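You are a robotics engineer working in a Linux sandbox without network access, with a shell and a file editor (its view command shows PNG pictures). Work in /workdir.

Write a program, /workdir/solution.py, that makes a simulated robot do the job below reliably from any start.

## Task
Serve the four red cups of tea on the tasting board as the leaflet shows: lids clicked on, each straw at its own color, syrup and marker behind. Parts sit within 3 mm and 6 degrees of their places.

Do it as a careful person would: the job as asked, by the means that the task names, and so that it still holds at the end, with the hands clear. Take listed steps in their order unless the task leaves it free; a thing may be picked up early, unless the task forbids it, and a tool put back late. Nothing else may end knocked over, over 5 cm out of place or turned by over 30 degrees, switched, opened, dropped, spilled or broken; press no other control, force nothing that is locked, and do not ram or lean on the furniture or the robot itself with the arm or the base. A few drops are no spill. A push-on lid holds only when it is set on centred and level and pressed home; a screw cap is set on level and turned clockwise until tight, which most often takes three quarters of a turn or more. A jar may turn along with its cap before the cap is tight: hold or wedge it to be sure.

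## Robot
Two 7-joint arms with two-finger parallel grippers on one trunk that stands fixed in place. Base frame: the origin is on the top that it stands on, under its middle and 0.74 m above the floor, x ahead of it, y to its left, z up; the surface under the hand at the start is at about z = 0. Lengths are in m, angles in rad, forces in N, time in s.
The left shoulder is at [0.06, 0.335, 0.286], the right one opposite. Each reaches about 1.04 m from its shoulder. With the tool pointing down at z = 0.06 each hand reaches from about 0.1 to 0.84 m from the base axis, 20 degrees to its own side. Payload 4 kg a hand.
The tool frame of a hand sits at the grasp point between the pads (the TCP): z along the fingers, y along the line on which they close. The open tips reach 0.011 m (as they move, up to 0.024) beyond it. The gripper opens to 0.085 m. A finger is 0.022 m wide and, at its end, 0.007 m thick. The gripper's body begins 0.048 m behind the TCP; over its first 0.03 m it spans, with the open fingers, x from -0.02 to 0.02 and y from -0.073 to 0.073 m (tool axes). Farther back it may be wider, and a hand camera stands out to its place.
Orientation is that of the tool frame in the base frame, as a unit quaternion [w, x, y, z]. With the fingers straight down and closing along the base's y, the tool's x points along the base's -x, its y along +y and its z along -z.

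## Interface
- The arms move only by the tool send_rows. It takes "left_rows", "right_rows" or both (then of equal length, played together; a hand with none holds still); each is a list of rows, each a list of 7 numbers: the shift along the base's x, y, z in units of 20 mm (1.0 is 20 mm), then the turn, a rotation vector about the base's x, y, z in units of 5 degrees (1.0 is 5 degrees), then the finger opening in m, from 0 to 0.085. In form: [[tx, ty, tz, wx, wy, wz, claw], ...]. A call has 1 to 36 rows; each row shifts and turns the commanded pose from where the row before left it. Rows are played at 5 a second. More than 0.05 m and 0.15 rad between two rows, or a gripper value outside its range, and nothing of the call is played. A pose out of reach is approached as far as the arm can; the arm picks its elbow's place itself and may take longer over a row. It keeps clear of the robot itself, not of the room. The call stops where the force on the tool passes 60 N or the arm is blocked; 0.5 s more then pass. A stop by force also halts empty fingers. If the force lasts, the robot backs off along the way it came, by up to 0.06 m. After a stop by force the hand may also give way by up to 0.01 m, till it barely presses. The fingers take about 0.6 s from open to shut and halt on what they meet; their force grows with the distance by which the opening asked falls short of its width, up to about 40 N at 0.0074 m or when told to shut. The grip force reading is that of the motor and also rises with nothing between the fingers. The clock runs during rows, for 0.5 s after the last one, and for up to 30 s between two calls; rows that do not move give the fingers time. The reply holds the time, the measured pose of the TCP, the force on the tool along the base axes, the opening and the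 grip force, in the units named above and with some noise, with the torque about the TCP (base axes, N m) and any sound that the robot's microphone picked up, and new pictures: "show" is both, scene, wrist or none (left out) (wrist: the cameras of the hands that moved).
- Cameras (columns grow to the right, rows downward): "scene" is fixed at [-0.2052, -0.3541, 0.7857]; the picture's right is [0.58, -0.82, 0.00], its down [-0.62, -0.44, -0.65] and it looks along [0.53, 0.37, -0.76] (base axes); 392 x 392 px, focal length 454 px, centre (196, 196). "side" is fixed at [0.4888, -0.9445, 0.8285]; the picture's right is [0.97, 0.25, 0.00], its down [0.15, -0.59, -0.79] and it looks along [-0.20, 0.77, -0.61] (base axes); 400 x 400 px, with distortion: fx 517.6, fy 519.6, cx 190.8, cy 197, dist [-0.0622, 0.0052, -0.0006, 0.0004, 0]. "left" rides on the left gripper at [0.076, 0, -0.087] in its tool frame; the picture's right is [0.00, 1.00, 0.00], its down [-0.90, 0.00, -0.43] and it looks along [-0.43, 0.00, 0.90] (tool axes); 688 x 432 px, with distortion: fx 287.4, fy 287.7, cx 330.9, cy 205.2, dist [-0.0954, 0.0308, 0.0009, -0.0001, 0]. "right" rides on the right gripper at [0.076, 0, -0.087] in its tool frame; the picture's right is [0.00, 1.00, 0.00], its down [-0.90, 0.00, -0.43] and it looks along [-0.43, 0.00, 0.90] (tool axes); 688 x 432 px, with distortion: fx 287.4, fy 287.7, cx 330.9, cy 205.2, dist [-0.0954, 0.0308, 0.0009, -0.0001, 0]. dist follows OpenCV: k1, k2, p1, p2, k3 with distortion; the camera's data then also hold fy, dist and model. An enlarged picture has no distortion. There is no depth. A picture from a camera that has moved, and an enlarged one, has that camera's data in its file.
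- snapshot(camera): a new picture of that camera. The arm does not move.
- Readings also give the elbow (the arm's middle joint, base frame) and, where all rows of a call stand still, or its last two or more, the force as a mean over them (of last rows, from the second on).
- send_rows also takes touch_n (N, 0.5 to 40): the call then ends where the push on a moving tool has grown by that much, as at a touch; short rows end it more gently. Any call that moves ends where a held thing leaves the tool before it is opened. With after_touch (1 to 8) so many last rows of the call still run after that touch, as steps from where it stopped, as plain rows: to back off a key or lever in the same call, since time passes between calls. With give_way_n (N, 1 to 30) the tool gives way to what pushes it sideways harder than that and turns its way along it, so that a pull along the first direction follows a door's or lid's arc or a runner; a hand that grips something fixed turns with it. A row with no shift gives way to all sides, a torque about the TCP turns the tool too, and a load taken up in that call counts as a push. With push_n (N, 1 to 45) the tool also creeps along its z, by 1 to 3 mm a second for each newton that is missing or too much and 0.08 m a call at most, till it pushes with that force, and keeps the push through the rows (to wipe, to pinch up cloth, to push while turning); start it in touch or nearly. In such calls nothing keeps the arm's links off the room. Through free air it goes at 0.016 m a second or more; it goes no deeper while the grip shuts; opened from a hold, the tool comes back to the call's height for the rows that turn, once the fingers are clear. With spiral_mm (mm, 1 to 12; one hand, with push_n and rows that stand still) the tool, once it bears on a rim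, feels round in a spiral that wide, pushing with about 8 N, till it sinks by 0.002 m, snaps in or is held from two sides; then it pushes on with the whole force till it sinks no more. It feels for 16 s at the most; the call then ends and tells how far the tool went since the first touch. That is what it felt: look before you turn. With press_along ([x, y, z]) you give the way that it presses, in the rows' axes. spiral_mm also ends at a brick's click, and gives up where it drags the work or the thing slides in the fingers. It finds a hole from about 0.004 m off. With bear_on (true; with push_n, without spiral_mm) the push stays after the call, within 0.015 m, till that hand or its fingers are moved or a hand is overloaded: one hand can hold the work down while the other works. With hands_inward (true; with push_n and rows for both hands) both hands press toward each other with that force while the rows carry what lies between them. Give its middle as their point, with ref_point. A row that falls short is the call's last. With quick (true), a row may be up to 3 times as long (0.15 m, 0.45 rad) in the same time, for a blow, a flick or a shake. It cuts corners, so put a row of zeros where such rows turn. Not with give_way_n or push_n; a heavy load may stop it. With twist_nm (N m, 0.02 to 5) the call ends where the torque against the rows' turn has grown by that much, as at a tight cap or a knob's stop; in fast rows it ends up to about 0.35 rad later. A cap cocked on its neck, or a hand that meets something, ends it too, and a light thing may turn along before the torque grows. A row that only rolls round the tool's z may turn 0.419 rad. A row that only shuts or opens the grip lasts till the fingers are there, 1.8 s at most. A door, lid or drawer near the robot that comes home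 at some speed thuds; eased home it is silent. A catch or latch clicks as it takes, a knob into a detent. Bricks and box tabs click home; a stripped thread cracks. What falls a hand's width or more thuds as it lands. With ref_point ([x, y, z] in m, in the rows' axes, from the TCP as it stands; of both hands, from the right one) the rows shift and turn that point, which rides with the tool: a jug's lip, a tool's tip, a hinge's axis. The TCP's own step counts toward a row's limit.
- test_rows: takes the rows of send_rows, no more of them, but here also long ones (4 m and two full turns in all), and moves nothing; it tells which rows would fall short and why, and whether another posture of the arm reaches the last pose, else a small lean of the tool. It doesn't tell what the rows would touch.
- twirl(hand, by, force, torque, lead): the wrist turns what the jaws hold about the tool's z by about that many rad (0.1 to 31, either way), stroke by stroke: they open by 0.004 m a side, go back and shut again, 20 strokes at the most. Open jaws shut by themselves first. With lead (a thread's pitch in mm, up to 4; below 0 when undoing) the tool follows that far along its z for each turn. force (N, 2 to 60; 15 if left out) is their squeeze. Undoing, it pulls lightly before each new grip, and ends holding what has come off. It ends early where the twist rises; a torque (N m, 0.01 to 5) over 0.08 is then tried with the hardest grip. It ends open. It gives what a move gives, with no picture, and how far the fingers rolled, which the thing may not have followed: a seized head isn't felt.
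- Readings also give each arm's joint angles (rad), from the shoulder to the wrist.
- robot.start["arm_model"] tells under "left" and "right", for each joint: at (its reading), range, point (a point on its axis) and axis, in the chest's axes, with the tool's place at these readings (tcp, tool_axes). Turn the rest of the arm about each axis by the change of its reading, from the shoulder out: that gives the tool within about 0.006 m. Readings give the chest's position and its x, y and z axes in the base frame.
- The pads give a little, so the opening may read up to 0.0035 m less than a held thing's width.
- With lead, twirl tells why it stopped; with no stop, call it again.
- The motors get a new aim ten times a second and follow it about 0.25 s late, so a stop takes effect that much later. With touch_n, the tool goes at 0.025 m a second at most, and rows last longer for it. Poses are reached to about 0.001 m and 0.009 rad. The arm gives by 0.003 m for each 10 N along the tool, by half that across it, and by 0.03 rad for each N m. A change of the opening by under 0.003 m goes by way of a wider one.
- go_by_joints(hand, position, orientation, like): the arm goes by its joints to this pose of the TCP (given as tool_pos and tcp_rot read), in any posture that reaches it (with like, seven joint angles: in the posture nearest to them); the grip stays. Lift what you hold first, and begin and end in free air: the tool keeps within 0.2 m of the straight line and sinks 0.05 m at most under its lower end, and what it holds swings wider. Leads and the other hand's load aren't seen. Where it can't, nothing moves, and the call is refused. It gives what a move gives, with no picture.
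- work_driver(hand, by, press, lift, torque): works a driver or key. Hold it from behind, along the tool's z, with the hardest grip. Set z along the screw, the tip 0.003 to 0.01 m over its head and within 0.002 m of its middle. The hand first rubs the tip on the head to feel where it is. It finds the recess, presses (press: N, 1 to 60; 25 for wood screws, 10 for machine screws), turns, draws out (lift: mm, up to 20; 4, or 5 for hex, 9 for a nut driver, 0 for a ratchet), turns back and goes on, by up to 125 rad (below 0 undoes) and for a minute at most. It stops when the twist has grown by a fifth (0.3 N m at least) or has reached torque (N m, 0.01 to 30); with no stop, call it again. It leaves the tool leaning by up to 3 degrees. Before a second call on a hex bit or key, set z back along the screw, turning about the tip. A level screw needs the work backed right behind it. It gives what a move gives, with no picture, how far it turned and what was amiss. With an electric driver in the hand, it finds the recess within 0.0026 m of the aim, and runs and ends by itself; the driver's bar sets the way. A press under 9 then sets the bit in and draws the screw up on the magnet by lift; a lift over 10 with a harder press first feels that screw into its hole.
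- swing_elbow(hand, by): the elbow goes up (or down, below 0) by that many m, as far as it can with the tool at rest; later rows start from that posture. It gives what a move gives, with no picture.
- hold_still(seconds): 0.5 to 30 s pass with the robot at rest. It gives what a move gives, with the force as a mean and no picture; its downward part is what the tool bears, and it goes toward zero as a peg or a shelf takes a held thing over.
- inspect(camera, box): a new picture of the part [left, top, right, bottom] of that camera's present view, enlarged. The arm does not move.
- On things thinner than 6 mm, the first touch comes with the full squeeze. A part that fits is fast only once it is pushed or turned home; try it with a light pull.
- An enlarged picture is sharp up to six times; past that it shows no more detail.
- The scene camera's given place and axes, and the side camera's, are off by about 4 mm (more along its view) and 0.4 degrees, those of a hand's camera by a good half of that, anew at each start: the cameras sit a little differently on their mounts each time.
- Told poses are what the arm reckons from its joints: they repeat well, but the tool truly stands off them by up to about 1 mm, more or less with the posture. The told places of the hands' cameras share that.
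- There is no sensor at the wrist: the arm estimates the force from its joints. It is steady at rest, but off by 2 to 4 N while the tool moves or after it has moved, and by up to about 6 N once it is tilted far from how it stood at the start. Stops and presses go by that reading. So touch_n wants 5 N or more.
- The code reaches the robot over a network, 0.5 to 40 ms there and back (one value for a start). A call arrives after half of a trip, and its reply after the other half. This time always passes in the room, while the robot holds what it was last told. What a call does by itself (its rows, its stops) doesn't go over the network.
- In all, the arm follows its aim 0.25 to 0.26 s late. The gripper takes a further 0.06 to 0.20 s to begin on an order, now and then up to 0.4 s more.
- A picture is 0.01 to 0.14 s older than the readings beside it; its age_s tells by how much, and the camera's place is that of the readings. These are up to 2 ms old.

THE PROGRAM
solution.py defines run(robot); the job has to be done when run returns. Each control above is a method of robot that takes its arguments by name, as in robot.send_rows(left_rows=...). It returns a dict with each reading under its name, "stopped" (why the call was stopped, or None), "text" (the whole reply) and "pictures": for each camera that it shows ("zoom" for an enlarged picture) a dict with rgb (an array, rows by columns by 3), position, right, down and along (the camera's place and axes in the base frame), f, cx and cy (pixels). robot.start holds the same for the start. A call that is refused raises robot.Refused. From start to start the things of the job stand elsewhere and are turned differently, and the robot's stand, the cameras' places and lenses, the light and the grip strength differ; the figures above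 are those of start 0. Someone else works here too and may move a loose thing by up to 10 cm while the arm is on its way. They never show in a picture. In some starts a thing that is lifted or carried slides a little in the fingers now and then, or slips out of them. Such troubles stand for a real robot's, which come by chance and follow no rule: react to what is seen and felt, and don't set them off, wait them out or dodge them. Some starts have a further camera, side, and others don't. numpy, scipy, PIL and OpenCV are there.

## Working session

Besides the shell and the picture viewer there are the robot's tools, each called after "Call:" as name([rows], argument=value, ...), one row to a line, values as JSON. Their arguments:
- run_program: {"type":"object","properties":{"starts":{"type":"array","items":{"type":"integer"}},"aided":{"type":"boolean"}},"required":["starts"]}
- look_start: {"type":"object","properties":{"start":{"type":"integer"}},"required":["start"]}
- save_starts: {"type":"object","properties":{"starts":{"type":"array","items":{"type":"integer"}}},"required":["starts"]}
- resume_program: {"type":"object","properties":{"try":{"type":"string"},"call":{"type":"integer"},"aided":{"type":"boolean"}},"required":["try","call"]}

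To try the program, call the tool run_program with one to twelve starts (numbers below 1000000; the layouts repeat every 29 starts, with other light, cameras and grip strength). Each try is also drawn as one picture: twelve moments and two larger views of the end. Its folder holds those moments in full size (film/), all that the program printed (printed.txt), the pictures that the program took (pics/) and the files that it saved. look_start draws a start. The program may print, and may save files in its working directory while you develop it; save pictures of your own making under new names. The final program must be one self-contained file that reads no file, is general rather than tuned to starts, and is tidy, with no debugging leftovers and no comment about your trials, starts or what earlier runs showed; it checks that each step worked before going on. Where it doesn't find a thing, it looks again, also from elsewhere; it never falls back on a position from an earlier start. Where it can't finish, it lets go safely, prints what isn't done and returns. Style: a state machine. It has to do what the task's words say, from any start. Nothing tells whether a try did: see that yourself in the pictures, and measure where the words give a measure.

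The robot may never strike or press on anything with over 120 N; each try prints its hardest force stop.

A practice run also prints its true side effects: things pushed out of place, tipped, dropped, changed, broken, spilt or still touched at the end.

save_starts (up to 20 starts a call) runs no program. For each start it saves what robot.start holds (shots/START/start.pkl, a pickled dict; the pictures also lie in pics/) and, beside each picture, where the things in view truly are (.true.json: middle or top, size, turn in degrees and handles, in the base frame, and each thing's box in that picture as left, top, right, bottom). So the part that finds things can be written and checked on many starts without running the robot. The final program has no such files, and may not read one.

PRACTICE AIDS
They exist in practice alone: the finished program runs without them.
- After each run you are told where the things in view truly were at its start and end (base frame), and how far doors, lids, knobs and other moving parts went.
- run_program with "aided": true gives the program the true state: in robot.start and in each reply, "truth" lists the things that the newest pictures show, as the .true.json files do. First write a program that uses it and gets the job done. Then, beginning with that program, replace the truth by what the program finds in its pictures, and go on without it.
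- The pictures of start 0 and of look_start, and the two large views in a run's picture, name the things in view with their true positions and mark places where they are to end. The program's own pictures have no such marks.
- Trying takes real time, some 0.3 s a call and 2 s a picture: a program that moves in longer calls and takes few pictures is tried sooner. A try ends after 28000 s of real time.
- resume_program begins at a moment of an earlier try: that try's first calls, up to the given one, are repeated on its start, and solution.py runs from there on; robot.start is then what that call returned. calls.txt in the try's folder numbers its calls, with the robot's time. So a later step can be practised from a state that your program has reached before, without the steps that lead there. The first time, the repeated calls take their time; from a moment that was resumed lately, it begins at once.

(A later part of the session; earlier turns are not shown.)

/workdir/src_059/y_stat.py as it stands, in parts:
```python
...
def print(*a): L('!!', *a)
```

```bash
cd /workdir && cp solution.py solution_060.py && cat > exp8.py <<'EOF'
def run(robot):
    seen = {}
    for c in ('scene', 'left', 'right'):
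        r = robot.snapshot(camera=c)
        for t in r.get('truth') or []:
            if 'lid' in t['name'] or 'cup' in t['name']:
                seen[(t['name'], tuple(t['centre']))] = {k: v for k, v in t.items() if k not in ('box', 'size', 'handles')}
    for t in seen.values(): print(t)
EOF
cp exp8.py solution.py; grep -A32 " PRESS" runs/054_start129/log.txt | cut -c1-140 | head -24; grep -B16 " PRESS" runs/054_start129/log.txt | cut -c1-140
```

```text
 239.6 PRESS
 240.5    #194 l 2r [277.3, -45.7, 76.5] F [1.4, -2.4, 6.3] w 0.0535 16.4 el 0.62   
 242.0    #195 l 1r [277.2, -45.6, 76.5] F [2.9, -2.2, -1.6] w 0.0667 0.0 el 0.62   
 243.4    #196 l 4r [277.5, -44.9, 114.4] F [1.8, 0.4, -0.5] w 0.0667 0.0 el 0.64   
 244.5    #197 l 1r [277.5, -45.0, 114.4] F [1.7, 0.3, -0.8] w 0.038 0.1 el 0.64   
 245.4    #198 l 2r [276.2, -44.4, 101.0] F [1.9, 0.4, 0.8] w 0.038 0.0 el 0.63   
 246.9    #199 l 5r [276.1, -44.7, 93.0] F [2.8, 1.1, 5.4] w 0.038 0.5 el 0.63  {'touch_n': 6} 
 247.8    #200 l 2r [276.1, -44.8, 92.9] F [2.9, 1.6, 7.9] w 0.038 0.0 el 0.63   
 248.7    #201 l 2r [276.2, -45.0, 92.8] F [2.3, 1.9, 9.6] w 0.0383 0.8 el 0.63   
 249.7    #202 l 2r [276.4, -45.0, 92.7] F [1.1, 2.1, 11.4] w 0.0383 2.1 el 0.63   
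 250.6    #203 l 2r [276.3, -45.2, 92.7] F [1.7, 3.2, 13.5] w 0.0389 2.6 el 0.63   
 250.6 RELEASE
 251.5    #204 l 2r [276.1, -45.0, 92.9] F [1.9, 1.3, 6.7] w 0.038 0.2 el 0.63   
 253.0    #205 l 1r [275.9, -44.8, 93.0] F [3.4, -0.2, -0.6] w 0.066 0.0 el 0.63   
 254.1    #206 l 3r [276.3, -44.8, 110.0] F [2.4, 0.2, -3.8] w 0.066 0.0 el 0.63   
 254.1    fit lid [44] 0.9 [276.5, -45.9, 62.0] d [0.1, -1.3, -0.8] lean [0.1, 0.3] 
 254.1 CHOOSE
 262.8    #209 l 34r [338.8, 603.0, 361.5] F [4.8, 0.2, -1.8] w 0.066 0.0 el 0.7 [-0.83, 0.19, -0.07, 1.48, 0.01, 1.48, 2.35]  
 262.8 APPROACH the lid at green right cost 0.6 yaw 4.19 slant 0.0 h 0.002 [280.2, 255.7, 0.7] lean 0.0
 268.9    #211 r 27r [400.3, -234.8, 213.5] F [-1.9, 1.0, 1.3] w 0.066 0.1 el 0.69 [0.02, 0.24, -0.3, 1.92, 0.09, 0.99, 0.93]  
 274.9    #212 r 27r [279.9, 255.7, 59.5] F [-0.6, -0.9, 2.6] w 0.066 0.0 el 0.51 [1.11, 1.0, -0.24, 1.08, 0.22, 1.09, -0.29]  
 274.9    fit lid [45] 0.84 [280.1, 256.3, 0.2] d [-0.1, 0.6, -0.5] lean [0.0, 0.0] 
 274.9 GRASP
 277.3    #214 r 9r [280.6, 255.6, 23.5] F [-1.7, -0.7, 0.7] w 0.066 0.1 el 0.5  {'touch_n': 6} 
 224.9    #178 l 5r [277.0, -44.7, 95.8] F [3.4, -1.1, 0.4] w 0.0541 17.4 el 0.63  {'touch_n': 6} 
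 225.8    #179 l 2r [276.7, -44.4, 95.7] F [3.4, -1.4, -0.2] w 0.0541 17.3 el 0.63   
 227.7    #180 l 7r [277.5, -44.7, 84.9] F [1.2, -1.0, 0.7] w 0.0541 17.4 el 0.62  {'touch_n': 6} stopped in row 7 (left hand): TOUCH; the c
 228.6    #181 l 2r [277.5, -44.8, 84.8] F [1.2, -0.7, 1.8] w 0.0541 17.5 el 0.62   
 229.5    #182 l 2r [277.5, -45.0, 84.7] F [0.9, -0.1, 3.7] w 0.0541 17.7 el 0.62   
 230.4    #183 l 2r [277.5, -45.6, 84.4] F [0.5, 0.4, 6.0] w 0.0541 17.3 el 0.62   
 231.4    #184 l 2r [277.5, -45.9, 84.2] F [-0.1, 0.8, 7.6] w 0.0541 17.2 el 0.62   
 232.3    #185 l 2r [277.1, -45.5, 83.2] F [-0.3, -0.5, 8.9] w 0.0541 17.3 el 0.62   heard: snap
 233.2    #186 l 2r [277.1, -45.7, 83.0] F [-0.6, 0.6, 10.1] w 0.0541 17.2 el 0.62   
 234.1    #187 l 2r [277.1, -45.7, 83.0] F [-0.5, 0.5, 10.3] w 0.0541 17.0 el 0.62   
 235.0    #188 l 2r [277.2, -45.8, 82.5] F [-0.7, 1.5, 10.9] w 0.0541 17.1 el 0.62   
 235.9    #189 l 2r [277.1, -45.9, 80.8] F [-0.5, 0.7, 10.9] w 0.0541 17.1 el 0.62   
 236.8    #190 l 2r [277.1, -45.9, 80.3] F [-0.1, 0.5, 10.9] w 0.0541 17.9 el 0.62   
 237.8    #191 l 2r [277.2, -45.8, 78.5] F [0.2, -0.1, 10.0] w 0.0541 16.7 el 0.62   
 238.7    #192 l 2r [277.1, -45.6, 77.5] F [0.4, -1.0, 10.0] w 0.0535 16.5 el 0.62   
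 239.6    #193 l 2r [277.3, -45.8, 76.5] F [0.3, -1.0, 10.5] w 0.0535 16.0 el 0.62   
 239.6 PRESS
```

Call:
resume_program(try="060_start135", call=322, aided=true)

```text
start 135: the program ran to its end; ended at 399 s after 3 calls; force stops 0; side effects: none; picture: runs/061_start135/film.png
truly, at the start (base frame, m): tasting board middle [0.218, -0.001, 0.016], turned -105.0 degrees; sample cup middle [0.385, 0.218, 0.049], turned -90.0 degrees; reusable straw middle [0.395, -0.18, 0.055], turned -90.0 degrees; sample cup middle [0.385, 0.143, 0.049], turned -90.0 degrees; reusable straw middle [0.395, -0.108, 0.055], turned -90.0 degrees; sample cup middle [0.385, 0.068, 0.049], turned -90.0 degrees; reusable straw middle [0.395, -0.216, 0.055], turned -90.0 degrees; sample cup middle [0.385, -0.007, 0.049], turned -90.0 degrees; reusable straw middle [0.395, -0.144, 0.055], turned -90.0 degrees; syrup bottle middle [0.448, -0.235, 0.038], turned 177.0 degrees; order marker middle [0.395, -0.252, 0.057], turned -90.0 degrees; cup lid middle [0.159, -0.219, 0.007], turned -111.0 degrees; cup lid middle [0.183, 0.226, 0.007], turned -75.0 degrees; cup lid middle [0.29, -0.235, 0.007], turned -102.0 degrees; cup lid middle [0.268, 0.21, 0.007], turned -91.0 degrees; leaflet middle [0.579, 0.005, 0.133], turned -90.0 degrees
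truly, at the end (base frame, m): tasting board middle [0.218, -0.001, 0.016], turned -105.0 degrees; sample cup middle [0.223, 0.116, 0.043], turned 152.0 degrees; reusable straw middle [0.395, -0.18, 0.055], turned -90.0 degrees; sample cup middle [0.204, 0.043, 0.043], turned -107.0 degrees; reusable straw middle [0.395, -0.108, 0.055], turned -90.0 degrees; sample cup middle [0.185, -0.03, 0.043], turned -154.0 degrees; reusable straw middle [0.395, -0.216, 0.055], turned -90.0 degrees; sample cup middle [0.165, -0.104, 0.043], turned -46.0 degrees; reusable straw middle [0.395, -0.144, 0.055], turned -90.0 degrees; syrup bottle middle [0.448, -0.235, 0.038], turned 177.0 degrees; order marker middle [0.395, -0.252, 0.057], turned -90.0 degrees; cup lid middle [0.165, -0.104, 0.069], turned 158.0 degrees; cup lid middle [0.205, 0.043, 0.068], turned -68.0 degrees; cup lid middle [0.185, -0.03, 0.068], turned -57.0 degrees; cup lid middle [0.223, 0.115, 0.069], turned -68.0 degrees; muddler middle [0.26, -0.523, 0.053], turned -90.0 degrees
{'name': 'sample cup', 'centre': [0.223, 0.116, 0.043], 'yaw': 152.0, 'tilt': 0, 'foot_top_z': [0.019, 0.066]}
{'name': 'sample cup', 'centre': [0.204, 0.043, 0.043], 'yaw': -107.0, 'tilt': 0, 'foot_top_z': [0.019, 0.066]}
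{'name': 'sample cup', 'centre': [0.185, -0.03, 0.043], 'yaw': -154.0, 'tilt': 0, 'foot_top_z': [0.019, 0.066]}
{'name': 'sample cup', 'centre': [0.165, -0.104, 0.043], 'yaw': -46.0, 'tilt': 0, 'foot_top_z': [0.019, 0.066]}
{'name': 'cup lid', 'centre': [0.165, -0.104, 0.069], 'yaw': 158.0, 'tilt': 0, 'foot_top_z': [0.063, 0.076]}
{'name': 'cup lid', 'centre': [0.205, 0.043, 0.068], 'yaw': -68.0, 'tilt': 0, 'foot_top_z': [0.061, 0.074]}
{'name': 'cup lid', 'centre': [0.185, -0.03, 0.068], 'yaw': -57.0, 'tilt': 0, 'foot_top_z': [0.061, 0.074]}
{'name': 'cup lid', 'centre': [0.223, 0.115, 0.069], 'yaw': -68.0, 'tilt': 0, 'foot_top_z': [0.063, 0.076]}
```

```bash
cd /workdir && cp solution_060.py solution.py
```

```text
(no output)
```

```bash
cd /workdir && cat src/f_arm.py && cat base.py && cat exp8.py
```

```text
# ---------------------------------------------------------------------------------------------
# Moving an arm
# ---------------------------------------------------------------------------------------------

class Setback(Exception):
    """A step did not go as planned; the state machine decides how to go on."""


class Arm:
    """One arm with its readings, its moves and its camera."""

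    def __init__(self, robot, side):
        self.robot, self.side = robot, side
        self.sign = 1 if side == "left" else -1
        start = robot.start
        self.shoulder = np.add(start["chest position"], start["arm_model"][side]["point"][1])
        self.rest = self.plain_pose(at_height(self.shoulder + 0.39 * level(0.76 * self.sign), 0.36))
        self.heard_click = False
        self.read(start)
        self.opening = FULLY_OPEN
        self.mount = Lens.of(start["pictures"][side]).carried(-self.pos @ self.axes, self.axes.T)
        self.camera_fix, self.colour_gains, self.glare = np.zeros(6), None, 0.0

    def read(self, reply):
        w, x, y, z = reply[f"{self.side}_tcp_rot"]
        self.pos = np.array(reply[f"{self.side}_tool_pos"])
        self.axes = Rotation.from_quat([x, y, z, w]).as_matrix()
        self.force = np.array(reply[f"{self.side}_contact_force"])
        self.width = reply[f"{self.side}_width"]
        self.joints = reply[f"{self.side}_joint angles"]
        self.stopped, self.report = reply["stopped"], reply["text"]
        self.heard_click |= "snap" in self.report

    @property
    def pose(self):
        return Pose.nearest(self.pos, self.axes)

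    @property
    def fingers(self):
        return Fingers(self.pos, self.axes, self.width)

    @property
    def askew(self):
        """Whether the hand is turned on its side, so that only the joints can lead it home."""
        return self.axes[2, 2] > -0.65 or abs(self.axes[2, 1]) > 0.05 or abs(self.joints[4]) > 2.0

    @property
    def wound_up(self):
        """Whether two shoulder joints have turned against each other, as an upright arm allows."""
        return abs(self.joints[2]) > 1.3

    def plain_pose(self, point, twist=0.8):
        """Fingers down at this point, with the camera looking outward by the twist."""
        return Pose(point, bearing(point - self.shoulder) + twist * self.sign, 0.0)

    def posture(self, pose):
        """Elbow and wrist for this pose with the elbow up, and the strain (inf: out of reach)."""
        pointing = pose.axes[:, 2]
        wrist = pose.pos - WRIST_TO_TCP * pointing
        span = np.linalg.norm(wrist - self.shoulder)
        out = (wrist - self.shoulder) / span
        along = min((UPPER_ARM ** 2 - FOREARM ** 2 + span ** 2) / (2 * span), UPPER_ARM)
        elbow = (self.shoulder + along * out
                 + math.sqrt(UPPER_ARM ** 2 - along ** 2) * unit(UP - out[2] * out))
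        hinge = np.cross(unit(wrist - elbow), pointing)
        bend = math.atan2(np.linalg.norm(hinge), unit(wrist - elbow) @ pointing)
        roll = -self.sign * math.atan2(*(hinge @ pose.axes[:, :2])) % math.tau
        if not (0.258 < span < 0.715 and apart(wrist, self.shoulder) > 0.17 and 0.3 < bend < 1.85
                and 0.25 < roll < math.tau - 0.5 and abs(bearing(out)) < 2.3
                and out[0] * hinge[1] > out[1] * hinge[0]):
            return elbow, wrist, math.inf
        forward = (elbow - self.shoulder) @ level(bearing(out))
        strain = (max(0.29 - span, span - 0.66, 0) / 0.04 + max(0.5 - bend, 0) / 0.2
                  + max(0.45 - roll, 0) / 0.3 + max(roll - 3.6, 0) / 3
                  + max(0.08 - forward, 0) / 0.2)
        return elbow, wrist, strain

    def twist(self, pose, near):
        """The yaw against the bearing from the shoulder, counted from the wrist's end stop."""
        twist = self.sign * (pose.yaw - bearing(pose.pos - self.shoulder))
        return near + math.remainder(twist - near, math.tau)

    def sweep(self, start, goal):
        """A function of 0..1 that goes round the shoulder and never across the wrist's stop."""
        ends = np.array([[bearing(p.pos - self.shoulder), apart(p.pos, self.shoulder), p.pos[2],
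                          self.twist(p, near), p.pitch]
                         for p, near in ((start, math.pi - self.joints[6]), (goal, math.pi))])
        half_angle = min(abs(ends[1, 0] - ends[0, 0]) / 2, 1.0)

        def at(t):
            angle, radius, z, twist, pitch = ends[0] + t * (ends[1] - ends[0])
            chord = radius * math.cos(half_angle) / math.cos(half_angle * (2 * t - 1))
            radius = max(chord, min(radius, 0.27 + 0.4 * z))
            pos = at_height(self.shoulder + radius * level(angle), z)
            return Pose(pos, angle + self.sign * twist, pitch)
        return at

    @staticmethod
    def line(start, goal):
        """A function of 0..1 that shifts straight and turns the short way."""
        swing = math.remainder(goal.yaw - start.yaw, math.tau)
        return lambda t: Pose(start.pos + t * (goal.pos - start.pos), start.yaw + t * swing,
                              start.pitch + t * (goal.pitch - start.pitch))

    @staticmethod
    def steps(leg, pace):
        """Poses along a leg, easing in and out; pace 1 is close to the longest rows allowed."""
        probes = [leg(t) for t in np.linspace(0, 1, 21)]
        longest = 20 * max(max(np.linalg.norm(b.pos - a.pos) / 0.044,
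                               np.linalg.norm(turn_between(a.axes, b.axes)) / 0.13)
                           for a, b in zip(probes, probes[1:]))
        if longest < 0.002:
            return []
        count = math.ceil(longest / pace) + 1
        speeds = np.minimum(np.minimum(np.arange(1, count + 1), np.arange(count, 0, -1)), 2)
        return [leg(t) for t in np.cumsum(speeds) / speeds.sum()]

    def twists_through(self, poses):
        places = [(self.pos, self.axes), *((pose.pos, pose.axes) for pose in poses)]
        return [np.r_[b[0] - a[0], turn_between(a[1], b[1])] for a, b in zip(places, places[1:])]

    def rows(self, twists):
        units = np.repeat([0.02, math.radians(5)], 3)
        return {f"{self.side}_rows": [[*(twist / units).tolist(), float(self.opening)]
                                      for twist in twists]}

    def send(self, twists, **options):
        """Play rows.  False if the robot stopped early or fell short."""
        self.read(self.robot.send_rows(**self.rows(twists), **options))
        return not self.stopped and "out of reach" not in self.report

    def send_freely(self, twists):
        if not self.send(twists):
            raise Setback(f"the {self.side} arm stopped: {self.stopped or 'out of reach'}")

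    def go(self, legs, pace=1.0):
        """Move through free air along the legs and come to rest."""
        poses = [pose for leg in legs for pose in self.steps(leg, pace)] + [legs[-1](1.0)]
        twists = self.twists_through(poses)
        for batch in np.array_split(twists, math.ceil(len(twists) / 36)):
            self.send_freely(batch)
        if np.linalg.norm(self.force) > 20:
            self.shift(0.04 * unit(self.force))
            raise Setback(f"the {self.side} arm brushed against something")

    def go_by_joints(self, goal, like):
        """False if the robot knows no way there; then nothing has moved."""
        x, y, z, w = Rotation.from_matrix(goal.axes).as_quat().tolist()
        try:
            self.read(self.robot.go_by_joints(hand=self.side, position=goal.pos.tolist(),
                                              orientation=[w, x, y, z], like=like))
        except self.robot.Refused:
            return False
        if self.stopped:
            raise Setback(f"the {self.side} arm stopped: {self.stopped}")
        return True

    def unwind(self, point):
        """Go by the joints, from high above the table, into the plainest posture at this point."""
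        swing = -self.sign * bearing(point - self.shoulder)
        for height in self.rest.pos[2] + np.arange(0.0, 0.2, 0.05):
            if height > self.pos[2] + 0.01:
                self.send(self.straight((height - self.pos[2]) * UP, 0.03))
            for twist in (0.8, 2.4, 4.0, 5.2):
                if self.go_by_joints(self.plain_pose(point, twist),
                                     like=[swing, 0.3, 0.0, 1.4, 0.0, 1.4, math.pi - twist]):
                    return
        raise Setback(f"the {self.side} arm can't unwind")

    def would_pass(self, legs):
        """Ask the robot whether its own body and joints let it through."""
        poses = []
        for leg in legs:
            steps = self.steps(leg, 1.0)
            poses += steps[::-max(math.ceil(len(steps) * len(legs) / 36), 2)][::-1]
        try:
            return not poses or "fall short" not in self.robot.test_rows(
                **self.rows(self.twists_through(poses)))["text"]
        except self.robot.Refused:
            return False

    @staticmethod
    def straight(vector, step, turn=np.zeros(3)):
        count = math.ceil(max(np.linalg.norm(vector) / step, np.linalg.norm(turn) / 0.05))
        count = min(max(count, 1), 35)
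        return [np.r_[vector, turn] / count] * count + [np.zeros(6)]

    def shift(self, vector, step=0.015):
        self.send_freely(self.straight(vector, step))

    def feel(self, vector, step=0.005, force=6):
        """Shift till something is touched.  True if it was."""
        if self.send(self.straight(vector, step), touch_n=force):
            return False
        if "as much as was asked" not in self.report:
            raise Setback(f"the {self.side} arm stopped: {self.stopped or 'out of reach'}")
        return True

    def drag(self, vector):
        """Shift while bearing down on what lies under the fingertips."""
        self.send(self.straight(vector, 0.005), push_n=8)

    def feel_for_hole(self):
        """Slide what is held round on the rim that it has met, till it sinks."""
        self.send([np.zeros(6)] * 3, push_n=8, spiral_mm=3)

    def ease_off(self):
        """Take the spring out of a downward push."""
        if self.force[2] > 3:
            self.shift((self.force[2] - 2) / ARM_STIFFNESS * UP)

    def press_till_click(self):
        """Press down a little harder each time.  True once a lid has clicked and bears the push."""
        for _ in range(13):
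            if self.force[2] > (12 if self.heard_click else 26):
                return self.heard_click
            self.send(self.straight(-0.001 * UP, 0.001))
        return False

    def settle(self, goal, point=np.zeros(3), tolerance=0.0004):
        """Close in on the goal at a point of the tool; the joints stick, so small steps are cut."""
        for attempt in range(5):
            turn = turn_between(self.axes, goal.axes)
            error = goal.pos - self.pos + (goal.axes - self.axes) @ point
            if np.linalg.norm(turn) > 0.006 and attempt < 2:
                self.send_freely(self.straight(goal.pos - self.pos, 0.015, turn))
            elif np.linalg.norm(error * (1, 1, 0.4)) > tolerance:
                self.shift(error * (0.6 if np.linalg.norm(error) < 0.002 else 1.0))
            else:
                break

    def grip(self, opening):
        self.opening = opening
        self.send([np.zeros(6)])

    def look(self, body=None, margin=0.008):
        """A picture from the hand camera; with a body, enlarged round it."""
        if body is None:
            picture = self.robot.snapshot(camera=self.side)["pictures"][self.side]
        else:
            lens = self.mount.carried(self.pos, self.axes).corrected(self.camera_fix)
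            points = body.carry(body.outline(lens.origin)[:, 0])
            pads = margin * np.concatenate([lens.axes.T[:2], -lens.axes.T[:2]])
            box = lens.box_round((points[:, None] + pads).reshape(-1, 3))
            picture = self.robot.inspect(camera=self.side, box=box)["pictures"]["zoom"]
        view = View(picture, self)
        if self.colour_gains is None:
            self.colour_gains, self.glare = view.grey_gains(), view.washed_out.mean()
        return view


import numpy as np, cv2, pickle, json, time
from scipy.spatial.transform import Rotation as Rot
np.set_printoptions(precision=4,suppress=True,linewidth=200)
DOWN = np.diag([-1.0, 1.0, -1.0])
def rz(a): return Rot.from_rotvec([0,0,a]).as_matrix()
def tool(yaw=0.0, pitch=0.0):
    return rz(yaw) @ Rot.from_rotvec([0,pitch,0]).as_matrix() @ DOWN
def q2m(q): return Rot.from_quat([q[1],q[2],q[3],q[0]]).as_matrix()
def m2q(m):
    q=Rot.from_matrix(m).as_quat(); return [float(q[3]),float(q[0]),float(q[1]),float(q[2])]
class X:
    def __init__(s, robot):
        s.r=robot; s.last=robot.start; s.n=0; s.log=open('log.txt','w')
        s.claw={h:min(0.085,s.last[h+'_width']) for h in ('left','right')}
        s.cmd={h:(s.pos(h),s.rot(h)) for h in ('left','right')}
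    def pos(s,h): return np.array(s.last[h+'_tool_pos'])
    def rot(s,h): return q2m(s.last[h+'_tcp_rot'])
    def rep(s,h,tag=''):
        p,R=s.cmd[h]; L=s.last
        print(h[0],tag,'at',s.pos(h)*1e3,'e',((s.pos(h)-p)*1e3).round(1),(Rot.from_matrix(s.rot(h)@R.T).as_rotvec()*1e3).round(0),'F',L[h+'_contact_force'],'w',L[h+'_width'],L[h+'_grip_force'],'q',np.round(L[h+'_joint angles'],2),'t',L['clock'], s.extra(),file=s.log,flush=True)
    def move(s,h,p=None,R=None,claw=None,step=0.04,astep=0.14,hold=1,**kw):
        p0,R0=s.cmd[h]
        p=p0 if p is None else np.array(p,float); R=R0 if R is None else R
        if claw is not None: s.claw[h]=claw
        d=p-p0; w=Rot.from_matrix(R@R0.T).as_rotvec()
        n=max(1,int(np.ceil(max(np.linalg.norm(d)/step,np.linalg.norm(w)/astep))))
        rows=[[*map(float,d/n/0.02),*map(float,w/n/np.radians(5)),s.claw[h]]]*n+[[0,0,0,0,0,0,s.claw[h]]]*hold
        s.cmd[h]=(p,R)
        while rows:
            s.last=s.r.send_rows(**{h+'_rows':rows[:36]},**kw); rows=rows[36:]
            if s.last['stopped'] or 'out of reach' in s.last['text'] or 'push_n' in kw:
                if 'touch_n' in kw and 'line' in (s.last['stopped'] or ''):
                    u=d/np.linalg.norm(d); s.cmd[h]=(p0+u*((s.pos(h)-p0)@u),R)
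                else: s.cmd[h]=(s.pos(h),s.rot(h))
                break
        s.rep(h,str(kw) if kw else '')
        return s.last
    def by(s,h,d,**kw): return s.move(h,s.cmd[h][0]+np.array(d),**kw)
    def joints(s,h,p,R,like=None):
        kw={} if like is None else {'like':list(like)}
        s.last=s.r.go_by_joints(hand=h,position=list(map(float,p)),orientation=m2q(R),**kw); s.cmd[h]=(np.array(p,float),R); s.rep(h,'joints')
    def still(s,h,t=0.5):
        s.last=s.r.hold_still(seconds=t); s.rep(h,'still')
    def extra(s):
        return [l[:230] for l in s.last['text'].split('\n') if not l.startswith(('left_','right_','clock','chest')) and 'joints allow' not in l and 'so far' not in l]
    def snap(s,c,name=None):
        r=s.r.snapshot(camera=c); p=r['pictures'][c]
        s.n+=1
        pickle.dump((p,r.get('truth'),{k:v for k,v in s.last.items() if k not in('pictures','truth')}),open(f'{name or s.n}.pkl','wb'))
        return p
    def zoom(s,c,box,name=None):
        r=s.r.inspect(camera=c,box=box); p=r['pictures']['zoom']
        s.n+=1
        pickle.dump((p,r.get('truth'),{k:v for k,v in s.last.items() if k not in('pictures','truth')}),open(f'{name or s.n}.pkl','wb'))
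        return p
    def grip(s,h,w,n=1):
        s.claw[h]=w
        s.last=s.r.send_rows(**{h+'_rows':[[0,0,0,0,0,0,w]]*n}); s.rep(h,f'grip {w}')
def proj(p,P):
    d=np.array(P)-p['position']; c=np.array([d@p['right'],d@p['down'],d@p['along']])
    return np.array([p['cx']+p['f']*c[0]/c[2],p['cy']+p['f']*c[1]/c[2]])
def box(p,P,w):
    u,v=proj(p,P); h=w*432/688
    u=np.clip(u,w/2,688-w/2); v=np.clip(v,h/2,432-h/2)
    return [int(u-w/2),int(v-h/2),int(u+w/2),int(v+h/2)]
def run(robot):
    seen = {}
    for c in ('scene', 'left', 'right'):
        r = robot.snapshot(camera=c)
        for t in r.get('truth') or []:
            if 'lid' in t['name'] or 'cup' in t['name']:
                seen[(t['name'], tuple(t['centre']))] = {k: v for k, v in t.items() if k not in ('box', 'size', 'handles')}
    for t in seen.values(): print(t)
```

```bash
cd /workdir && cat src/k_job.py
```

```text
# ---------------------------------------------------------------------------------------------
# The state machine
# ---------------------------------------------------------------------------------------------

MOST_STEPS, MOST_SETBACKS, MOST_SETBACKS_FOR_A_PART = 300, 12, 10
OPENING_ON_LID = 0.038


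class State(enum.Enum):
    SURVEY = enum.auto()
    CHOOSE = enum.auto()
    APPROACH = enum.auto()
    GRASP = enum.auto()
    CARRY = enum.auto()
    AIM = enum.auto()
    INSERT = enum.auto()
    PRESS = enum.auto()
    RELEASE = enum.auto()
    REVIEW = enum.auto()
    FINISH = enum.auto()
    RECOVER = enum.auto()
    SEARCH = enum.auto()
    OFFER = enum.auto()
    TAKE = enum.auto()
    SET_DOWN = enum.auto()
    NUDGE = enum.auto()
    DONE = enum.auto()


class Job:
    """Each state is a method of the same name that returns the next state."""

    def __init__(self, robot):
        self.robot = robot
        self.arms = [Arm(robot, "right"), Arm(robot, "left")]
        self.scene = Scene()
        self.planner = Planner(self.scene, self.arms)
        self.plan = None            # the move that is under way
        self.hold = None            # the part in the fingers, in tool coordinates
        self.push = self.hover_view = None
        self.place_yaw = self.goal = None
        self.setbacks = self.misses = 0

    def run(self):
        state = State.SURVEY
        for step in itertools.count():
            if state is State.DONE:
                return
            if step > MOST_STEPS or self.setbacks > MOST_SETBACKS:
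                state = State.FINISH
            try:
                state = getattr(self, state.name.lower())()
            except (Setback, self.robot.Refused) as setback:
                print(f"{state.name.lower()}: {setback}")
                self.setbacks += 1
                state = State.DONE if state is State.FINISH else State.RECOVER

    # ----- the part in hand -----

    @property
    def held(self):
        """The held part in the base frame."""
        return self.hold and self.hold.carried(self.arm.pos, self.arm.axes)

    @property
    def gripping(self):
        return self.hold and self.arm.width > (self.plan.grip.width + self.plan.grip.squeeze) / 2

    def check_grip(self):
        if not self.gripping:
            raise Setback(f"the {self.plan.part.kind.name} has left the fingers")

    def close_on(self, arm, body, grip):
        """Grip a body and return the hold; the fingers centre it and turn it square to them."""
        arm.grip(grip.squeeze)
        if abs(arm.width - grip.width) > 0.003:
            raise Setback(f"the fingers closed to {arm.width} m on the {self.plan.part.kind.name}")
        hold = body.relative_to(arm.pos, arm.axes)
        height, axes = gripped_height(hold), Pose(UP, 0.0, slant(hold)).axes.T
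        return Body(PINCHED_CUP if body.shape is CUP else body.shape,
                    hold.at(height) * (1, 0, 1) - height * axes[:, 2], axes)

    def see_held(self):
        """Measure how the part sits in the fingers: as before, slid or cocked between the pads."""
        arm, held = self.arm, self.held
        view, seen = arm.look(held, 0.012), Fit(held, 0.0)
        pivot = held.at(gripped_height(self.hold) + 0.004)
        for shift, turn, lead in (((0.0004, 0.0004, 0.0004), (0.004, 0.004, 0), 0.0),
                                  ((0.002, 0.0004, 0.004), (0.004, 0.08, 0), 0.04),
                                  ((0.002, 0.0004, 0.002), (0.04, 0.08, 0), 0.15)):
            rival = fit(held, [view], freedoms(shift, turn, arm.axes), pivot)
            if rival.support > seen.support + lead:
                seen = rival
        if seen.support < 0.3:
            raise Setback(f"the {self.plan.part.kind.name} can't be made out in the fingers")
        self.hold = seen.body.relative_to(arm.pos, arm.axes)

    # ----- moving and looking -----

    def tool_points(self):
        if self.hold is None:
            return hand_points(self.arm.opening)
        return np.concatenate([hand_points(self.plan.grip.width), self.hold.surface()])

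    def obstacles(self):
        return [TABLE, *self.scene.obstacles(*([self.plan.part] if self.hold else []))]

    def raised_clear(self, pose):
        """The pose, raised till the hand and what it holds are clear of everything."""
        points, obstacles = self.tool_points(), self.obstacles()
        while clearance(pose.carry(points), obstacles) < 0.02 and pose.pos[2] < 0.4:
            pose = pose.moved(0.005 * UP)
        return pose

    def rise(self):
        pose = self.arm.pose
        self.arm.shift(max(self.raised_clear(pose).pos[2] - pose.pos[2], 0.02) * UP)

    def follow_route(self, goals):
        """Go to the first of the goals that a route leads to, and return it."""
        arm = self.arm
        if arm.askew:
            arm.unwind(MEETING_POINT)
        for goal in goals:
            if legs := self.planner.route(arm, goal, self.tool_points(), self.obstacles()):
                arm.go(legs, 0.6 if self.hold else 1.0)
                return goal
        return None

    def travel(self, goals):
        """The same, with a second try from a better posture."""
        goals = list(itertools.islice(goals, 6))
        reached = self.follow_route(goals)
        if not reached:
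            if self.hold:
                self.arm.read(self.robot.swing_elbow(hand=self.arm.side, by=0.3))
            else:
                self.park(self.arm)
            reached = self.follow_route(goals)
        if not reached:
            raise Setback(f"the {self.arm.side} arm has no way there")
        return reached

    def park(self, arm):
        """Take an empty hand to its side."""
        self.arm = arm
        there = np.linalg.norm(arm.pos - arm.rest.pos) < 0.07 or (
            not arm.askew and self.follow_route([arm.rest]))
        if not there or abs(arm.joints[2]) > 0.6:
            arm.unwind(arm.rest.pos)

    def use(self, arm):
        """Work with this arm from now on; the other one waits at its side."""
        self.park(self.planner.other(arm))
        self.arm = arm
        if arm.wound_up:
            self.park(arm)

    def use_arm_for(self, point):
        self.use(min(self.arms, key=lambda arm: abs(apart(point, arm.shoulder) - 0.4)
                     + 0.12 * (arm is not self.arm) + 2 * arm.glare))

    def view_from(self, point, height, yaw):
        if not self.hold:
            self.arm.opening = FULLY_OPEN
        self.travel(self.planner.vantages(self.arm, point, height, yaw))
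        return self.arm.look()

    def views_round(self, point, height, body=None):
        """Pictures of a point from above and from three sides, as far as the hand gets there."""
        self.use_arm_for(point)
        self.arm.opening, views = FULLY_OPEN, []
        for turn, aside in ((0.0, 0.4), (1.0, 0.0), (2.0, 0.4), (4.0, 0.4)):
            yaw = self.arm.sign * turn
            spot = point - aside * height * level(yaw)
            vantages = self.planner.vantages(self.arm, spot, height, yaw)
            if self.follow_route(itertools.islice(vantages, 4)):
                views.append(self.arm.look(body, 0.03))
        return views

    def find_board(self):
        """Look for the board from above till it shows; returns the views."""
        views = []
        spots = [np.array([0.28, y, 0.0]) for y in (-0.15, 0.1, -0.4)]
        for spot in ([self.scene.board.foot] if self.scene.board else []) + spots:
            views.append(self.view_from(spot, 0.45, 0.0))
            if self.scene.track_board(views[-1:], self.held):
                return views
        raise Setback("the board is nowhere to be seen")

    def see_part(self, views, leeway):
        """Refit the planned part.  If it isn't there, it is lost from now on."""
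        part = self.plan.part
        seen = self.scene.sight(part, views, leeway)
        if seen.support > 0.35:
            part.body = seen.body
        else:
            part.setbacks[self.arm] += 1
            self.scene.lose(part)
        return seen.support > 0.35

    def see_seated(self, seat, views):
        """Check a seated part; if the views leave doubt, find the board anew and look all round."""
        if self.scene.shows_seated(seat, views):
            return True
        self.find_board()
        body = seat.part.body
        if self.scene.shows_seated(seat, self.views_round(body.middle, 0.27, body)):
            return True
        self.scene.lose(seat.part)
        return False

    # ----- the states of the plain course -----

    def survey(self):
        """Calibrate both cameras on the board and find every part."""
        views = []
        for arm in self.arms:
            self.use(arm)
            if self.scene.board is None:
                views += self.find_board()
            rings, side = self.scene.board.foot, np.array([0.0, arm.sign, 0.0])
            views.append(self.view_from(rings + 0.2 * side + (0.08, 0, 0), 0.44, 0.0))
            spots = (0.06, 0.05, 0.0), (0.0, 0.02, 1.57), (-0.03, 0.07, 3.0)
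            close = [self.view_from(rings + aside * side + (ahead, 0, 0), 0.31, arm.sign * yaw)
                     for ahead, aside, yaw in spots]
            if not (self.scene.calibrate(arm, close) and self.scene.track_board(close)):
                self.scene.board = None
                raise Setback("the views of the board don't agree")
            views += close
        more = [(rings + (ahead, aside, 0), yaw) for yaw in (0.0, 1.57)
                for ahead, aside in ((0.17, -0.2), (-0.05, -0.3), (-0.05, 0.25), (0.17, 0.1))]
        while missing := self.scene.take_stock(views):
            if not more:
                print("not found:", ", ".join(kind.name for kind in missing))
                break
            spot, yaw = more.pop(0)
            self.use_arm_for(spot)
            views.append(self.view_from(spot, 0.33, self.arm.sign * yaw))
        return State.CHOOSE

    def choose(self):
        """Take up the first step of the leaflet that is not done."""
        if self.scene.lost:
            return State.SEARCH
        for kind in LEAFLET_ORDER:
            seats = [seat for seat in self.scene.seats if seat.kind is kind and not seat.part
                     and (not seat.below or seat.below.part)]
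            parts = [part for part in self.scene.free_parts(kind)
                     if sum(part.setbacks.values()) < MOST_SETBACKS_FOR_A_PART]
            self.plan = seats and parts and self.planner.next_plan(seats, parts, self.arm)
            if self.plan:
                self.use(self.plan.arm)
                return State.APPROACH
            self.push = seats and self.planner.next_nudge(parts)
            if self.push:
                return State.NUDGE
        return State.REVIEW

    def approach(self):
        """Hover over the part and look at it."""
        plan, arm, part = self.plan, self.arm, self.plan.part
        arm.opening, hovers = plan.grip.opening, {}
        for cost, yaw in self.planner.pick_yaws(arm, part, plan.hold, plan.grip)[:6]:
            if cost < math.inf:
                pose = pose_gripping(plan.hold, part.body, yaw)
                lift = part.block.top + 0.025 - pose.carry(plan.grip.points)[:, 2].min()
                hovers[self.raised_clear(pose.moved(lift * UP))] = yaw
        self.plan = plan._replace(yaw=hovers[self.travel(hovers)])
        self.hover_view = arm.look(part.body, 0.016)
        if not self.see_part([self.hover_view], 0.004):
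            return State.SEARCH
        if part.kind is STRAWS and not self.scene.check_colour(part, self.hover_view):
            return State.CHOOSE
        return State.GRASP

    def grasp(self):
        """Go down round the part, look once more, grip it and lift it."""
        plan, arm, part = self.plan, self.arm, self.plan.part
        goal = plan.pick_pose()
        arm.settle(goal.lifted_to(arm.pos[2]), tolerance=0.0008)
        if arm.feel((goal.pos[2] + 0.001 - arm.pos[2]) * UP) and arm.pos[2] > goal.pos[2] + 0.002:
            raise Setback(f"the fingers met something on their way round the {part.kind.name}")
        arm.ease_off()
        view = arm.look(part.body)
        leeway, views = (0.0025, [view]) if part.may_roll else (0.001, [self.hover_view, view])
        if not (self.see_part([view], leeway) and self.see_part(views, 0.001)):
            return State.SEARCH
        arm.settle(plan.pick_pose(), tolerance=0.0006)
        if plan.hands_over and plan.grip.width < 0.01:
            arm.feel(-0.003 * UP, 0.001)
            arm.ease_off()
        self.hold, self.misses = self.close_on(arm, part.body, plan.grip), 0
        if plan.hands_over and part.kind is STRAWS and gripped_height(self.hold) > STRAW.height / 2:
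            self.hold = self.hold.flipped()
        if part.astray and (aside := self.planner.way_out(part, self.held)).any():
            arm.feel(aside + 0.002 * UP, 0.003)
        arm.shift(0.035 * UP, 0.008)
        return State.OFFER if plan.hands_over else State.CARRY

    def carry(self):
        """Bring the part to where the camera sees both it and its place."""
        plan, seat, stands = self.plan, self.plan.seat, {}
        foot = self.scene.target(seat).foot + (seat.kind.entry + 0.025) * UP
        yaws = self.planner.place_yaws(plan.arm, seat, plan.part, self.hold, plan.grip)
        for cost, yaw in yaws[:6]:
            if cost < math.inf:
                pose = self.raised_clear(pose_holding(self.hold, foot, yaw))
                for _ in range(4):
                    pose = self.raised_clear(pose.moved(LOOK_AHEAD / 4 * level(yaw)))
                stands[pose] = yaw
        if not stands:
            return State.SET_DOWN
        self.place_yaw = stands[self.travel(stands)]
        self.check_grip()
        return State.AIM

    def aim(self):
        """Measure the part in the fingers and its place, with one camera from one pose."""
        seat, scene, arm = self.plan.seat, self.scene, self.arm
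        self.see_held()
        if abs(slant(self.hold) - arm.pose.pitch) > 0.1:
            return State.CARRY
        target = scene.target(seat)
        stack = [seat.below.part] if seat.below else []
        seen = fit(target, [arm.look(target)], freedoms((0.002, 0.002, 0.0007)),
                   blockers=[*scene.blockers(self.plan.part, *stack), self.held])
        if seen.support < 0.35:
            self.find_board()
            raise Setback(f"the place for {seat.name} was not where it had been")
        self.goal = seen.body.foot
        return State.INSERT

    def insert(self):
        """Line the part up, lower it till it touches, and press a lid home."""
        seat, kind, arm = self.plan.seat, self.plan.seat.kind, self.arm
        mouth = self.goal + (kind.entry + 0.006) * UP
        above = pose_holding(self.hold, mouth, self.place_yaw).lifted_to(arm.pos[2])
        arm.go([arm.line(arm.pose, above)], 0.5)
        self.see_held()
        over = pose_holding(self.hold, mouth, self.place_yaw)
        if arm.feel((over.pos[2] - arm.pos[2]) * UP):
            raise Setback(f"{seat.name} met something on its way down")
        arm.settle(over, self.hold.foot)
        arm.heard_click = False
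        home = self.lower_home()
        if not home and self.misses and kind in (SYRUP, MARKERS):
            arm.feel_for_hole()
            home = self.lower_home()
        if not home:
            raise Setback(f"{seat.name} stopped short of its place")
        return State.PRESS if kind is LIDS and not arm.press_till_click() else State.RELEASE

    def lower_home(self):
        """Lower the part till it touches.  True if it is then as deep as it belongs."""
        kind = self.plan.seat.kind
        depth = self.goal[2] + kind.home
        self.arm.feel((depth - 0.005 - self.held.foot[2]) * UP, 0.003)
        self.check_grip()
        return self.held.foot[2] - depth < 0.003 + (kind.entry - kind.home) / 4

    def press(self):
        """A lid that slid in the fingers before it clicked gets their tips on its rim."""
        arm, lid = self.arm, self.plan.part
        self.let_go()
        self.rise()
        arm.grip(OPENING_ON_LID)
        tips = arm.pose.carry(fingertips(OPENING_ON_LID))
        lowest = tips[tips[:, 2] < tips[:, 2].min() + 0.001].mean(0)
        arm.settle(arm.pose.moved(lid.body.at(0.016) - lowest), tolerance=0.0008)
        arm.feel(-0.011 * UP, 0.003)
        if not arm.press_till_click():
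            raise Setback(f"{self.plan.seat.name} did not click")
        return State.RELEASE

    def let_go(self):
        part = self.plan.part
        self.arm.ease_off()
        self.arm.grip(self.plan.grip.opening)
        part.body, self.hold = Body(part.kind.shape, self.goal + part.kind.home * UP), None

    def release(self):
        """Let go, draw back and see how the part sits."""
        seat, part = self.plan.seat, self.plan.part
        self.let_go()
        seat.part, self.plan = part, None
        self.rise()
        return State.CHOOSE if self.see_seated(seat, [self.arm.look(part.body)]) else State.SEARCH

    def review(self):
        """Look over the board once more; a straw in its place vouches for its lid and cup."""
        seats = [seat for seat in self.scene.seats if seat.part and seat.kind not in (CUPS, LIDS)]
        views = self.views_round(self.scene.board.foot, 0.33) if seats else []
        return State.FINISH if all(self.see_seated(seat, views) for seat in seats) else State.SEARCH

    def finish(self):
        """Say what is not done, let go and take the hands away."""
        for seat in self.scene.seats:
            if not seat.part:
                print(f"not done: {seat.name}")
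        if not self.scene.seats:
            print("not done: anything")
        if self.gripping:
            self.set_down()
        self.hold = None
        self.rise()
        self.use(self.arm)
        self.park(self.arm)
        return State.DONE

    # ----- the states that put things right -----

    def recover(self):
        """Get clear after a setback, then try again with or without the part in hand."""
        plan = self.plan
        if not self.scene.seats:
            return State.SURVEY
        if not plan:
            return State.CHOOSE
        plan.part.setbacks[plan.arm] += 1
        if self.gripping:
            self.misses += 1
            self.rise()
            if self.misses > 3:
                return State.SET_DOWN
            return State.OFFER if plan.hands_over else State.CARRY
        if not self.hold:
            plan.part.failed_picks.append(plan.pick_pose())
        plan.part.body, self.hold = self.held or plan.part.body, None
        self.arm.grip(plan.grip.opening)
        self.scene.lose(plan.part)
        return State.SEARCH

    def search(self):
        """Look for a lost part round where it was last, then farther off."""
        scene, part, self.plan = self.scene, self.scene.lost[0], None
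        last = at_height(part.body.middle, 0.03)
        self.rise()
        for centre in [last, *(last + 0.18 * level(angle) for angle in YAWS[::6])]:
            views = self.views_round(centre, 0.3)
            scene.track_board(views)
            if any(scene.confirm(part, guess, self.views_round(guess.middle, 0.25, guess))
                   for guess in scene.guesses(part, views, centre)):
                break
        else:
            print(f"a {part.kind.name} is nowhere to be seen")
        scene.lost.remove(part)
        return State.CHOOSE

    def offer(self):
        """Hold out a part that was picked up lying, with its top toward the other hand."""
        arm = self.arm
        for pose in self.planner.offers(arm, self.hold):
            if self.follow_route([replace(pose, pitch=0.0)]) and arm.go_by_joints(pose, arm.joints):
                self.check_grip()
                return State.TAKE
        raise Setback(f"the {arm.side} hand can't hold out the {self.plan.part.kind.name}")

    def take(self):
        """Let the other hand take the offered part by its top."""
        giver, taker, grip = self.arm, self.planner.other(self.arm), self.plan.part.kind.grip
        hold, opening = self.reach_for(taker), self.plan.grip.opening
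        try:
            body = self.held
            pivot = body.at(gripped_height(self.hold))
            for distance, shift, turn in ((0.05, 0.003, 0.07), (0.0, 0.001, 0.01)):
                frame = frame_gripping(hold, body)
                if taker.feel(frame.pos + distance * body.axes[:, 2] - taker.pos):
                    raise Setback("the hands met")
                freedom = freedoms((shift, 0.0002, shift), (0.003, turn, 0.003), giver.axes)
                view = taker.look(body, 0.008 + 3 * shift)
                seen = fit(body, [view], freedom, pivot, [giver.fingers])
                if seen.support < 0.3:
                    raise Setback(f"the offered {self.plan.part.kind.name} can't be made out")
                body = seen.body
                frame = frame_gripping(hold, body)
                taker.settle(Frame(frame.pos + distance * body.axes[:, 2], frame.axes),
                             tolerance=0.0006)
            self.hold, self.arm = self.close_on(taker, body, grip), taker
            self.plan = self.plan._replace(arm=taker, hold=hold, grip=grip)
        finally:
            empty = self.planner.other(self.arm)
            empty.grip(opening if empty is giver else grip.opening)
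            empty.shift(-0.09 * empty.axes[:, 2])
            empty.unwind(empty.rest.pos)
            self.arm.unwind(MEETING_POINT)
        return State.CARRY

    def reach_for(self, taker):
        """Bring a hand before the offered part; returns the hold in which it is to take it."""
        offered, holds = self.held, self.planner.taking_holds(self.plan, self.held)
        taker.grip(self.plan.part.kind.grip.opening)
        for hold in holds[:6]:
            frame = frame_gripping(hold, offered)
            if taker.go_by_joints(Frame(frame.pos + 0.1 * offered.axes[:, 2], frame.axes),
                                  like=[0.2, 0.3, 0.0, 1.6, 0.0, 1.4, 0.0]):
                return hold
        raise Setback(f"the {taker.side} hand can't reach the offered part")

    def set_down(self):
        """Put the part on a free spot of the table near its place, to be picked up anew."""
        arm, part = self.arm, self.plan.part
        hovers = self.planner.free_spots(self.plan, self.hold)
        self.follow_route(map(self.raised_clear, itertools.islice(hovers, 12)))
        arm.feel(-(arm.pose.carry(self.tool_points())[:, 2].min() + 0.004) * UP, 0.008)
        arm.ease_off()
        part.body, self.hold = replace(self.held, shape=part.kind.shape), None
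        arm.grip(self.plan.grip.opening)
        self.scene.lose(part)
        return State.SEARCH

    def nudge(self):
        """Push or draw a part that lies too close to something lengthwise into the open."""
        _, arm, part, pose, shift = self.push
        part.setbacks[arm] += 2
        self.use(arm)
        arm.opening = SHUT.opening
        arm.settle(self.travel([self.raised_clear(pose.moved(0.02 * UP))]))
        self.scene.lose(part)
        arm.feel((pose.pos[2] - 0.008 - arm.pos[2]) * UP, 0.004)
        start = arm.pos
        if start[2] > pose.pos[2] + 0.003 + 2 * part.kind.shape.radius:
            raise Setback(f"the fingers met something on their way to the {part.kind.name}")
        if start[2] > pose.pos[2] + 0.003:
            arm.drag(shift)
        else:
            arm.ease_off()
            arm.shift(0.0015 * UP)
            arm.feel(shift, force=12)
        part.body = replace(part.body, foot=part.body.foot + (arm.pos - start) * (0.5, 0.5, 0.0))
        return State.SEARCH


def run(robot):
    Job(robot).run()
```

```bash
cd /workdir && ls runs 2>/dev/null | tail -5; ls -d *060* */*060* 2>/dev/null | head -20; cat lg.sh sm.sh
```

```text
060_start138
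060_start139
060_start140
060_start141
061_start135
runs/060_start130
runs/060_start131
runs/060_start132
runs/060_start133
runs/060_start134
runs/060_start135
runs/060_start136
runs/060_start137
runs/060_start138
runs/060_start139
runs/060_start140
runs/060_start141
solution_060.py
#!/bin/bash
# lg.sh RUN pattern before after [max] [width]
grep -n -m${5:-1} -B${3:-5} -A${4:-5} -E "$2" /workdir/runs/$1/log.txt | tr -d ',' | sed -E 's/  */ /g; s/ el [0-9.]+ (\[[^]]*\])?//; s/stopped in row ([0-9]+) \([a-z]+ hand\):/row\1/; s/; the commanded pose.*//; s/\{.touch_n.: 6\}/T/' | cut -c1-${6:-170}
#!/bin/bash
# sm.sh RUN : the recovery story of a run
grep -E "NOPLAN|DROP|SET_DOWN|sight|OFFER|TAKE|NUDGE|!!|REFUSED|Traceback|Error|APPROACH.*lean (0\.[1-9]|[1-9])|leant|limit" runs/$1/log.txt | grep -v "not done\|sight 0.2\|held thing left" | tr -d ',' | sed -E 's/  */ /g; s/; the commanded pose.*//; s/stopped in row [0-9]+ \([a-z]+ hand\)://' | cut -c1-${2:-150}
```

```bash
cd /workdir && ls runs/060_start135; sed -n 150,190p runs/060_start135/calls.txt | cut -c1-260; cat runs/060_start135/printed.txt | head -40
```

```text
calls.txt
film
film.png
pics
printed.txt
solution.py
150 197.3 s send_rows
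151 198.2 s send_rows
152 199.1 s send_rows
153 200.1 s send_rows
154 201.0 s send_rows
155 201.9 s send_rows
156 202.9 s send_rows
157 203.8 s send_rows
158 204.8 s send_rows
159 206.3 s send_rows
160 207.2 s send_rows
161 208.1 s send_rows
162 209.1 s send_rows
163 210.0 s send_rows
164 210.9 s send_rows
165 211.9 s send_rows
166 213.2 s send_rows
167 214.4 s send_rows
168 215.3 s send_rows
169 216.9 s send_rows
170 217.8 s send_rows
171 218.7 s send_rows
172 219.7 s send_rows
173 220.6 s send_rows
174 221.6 s send_rows
175 223.1 s send_rows
176 224.0 s send_rows
177 225.0 s send_rows
178 225.9 s send_rows
179 226.9 s send_rows
180 227.8 s send_rows
181 229.6 s send_rows
182 230.7 s send_rows
183 230.8 s inspect
184 232.7 s test_rows
185 235.2 s send_rows
186 235.2 s inspect
187 236.3 s send_rows
188 237.2 s send_rows
189 239.6 s send_rows
190 239.6 s inspect
```

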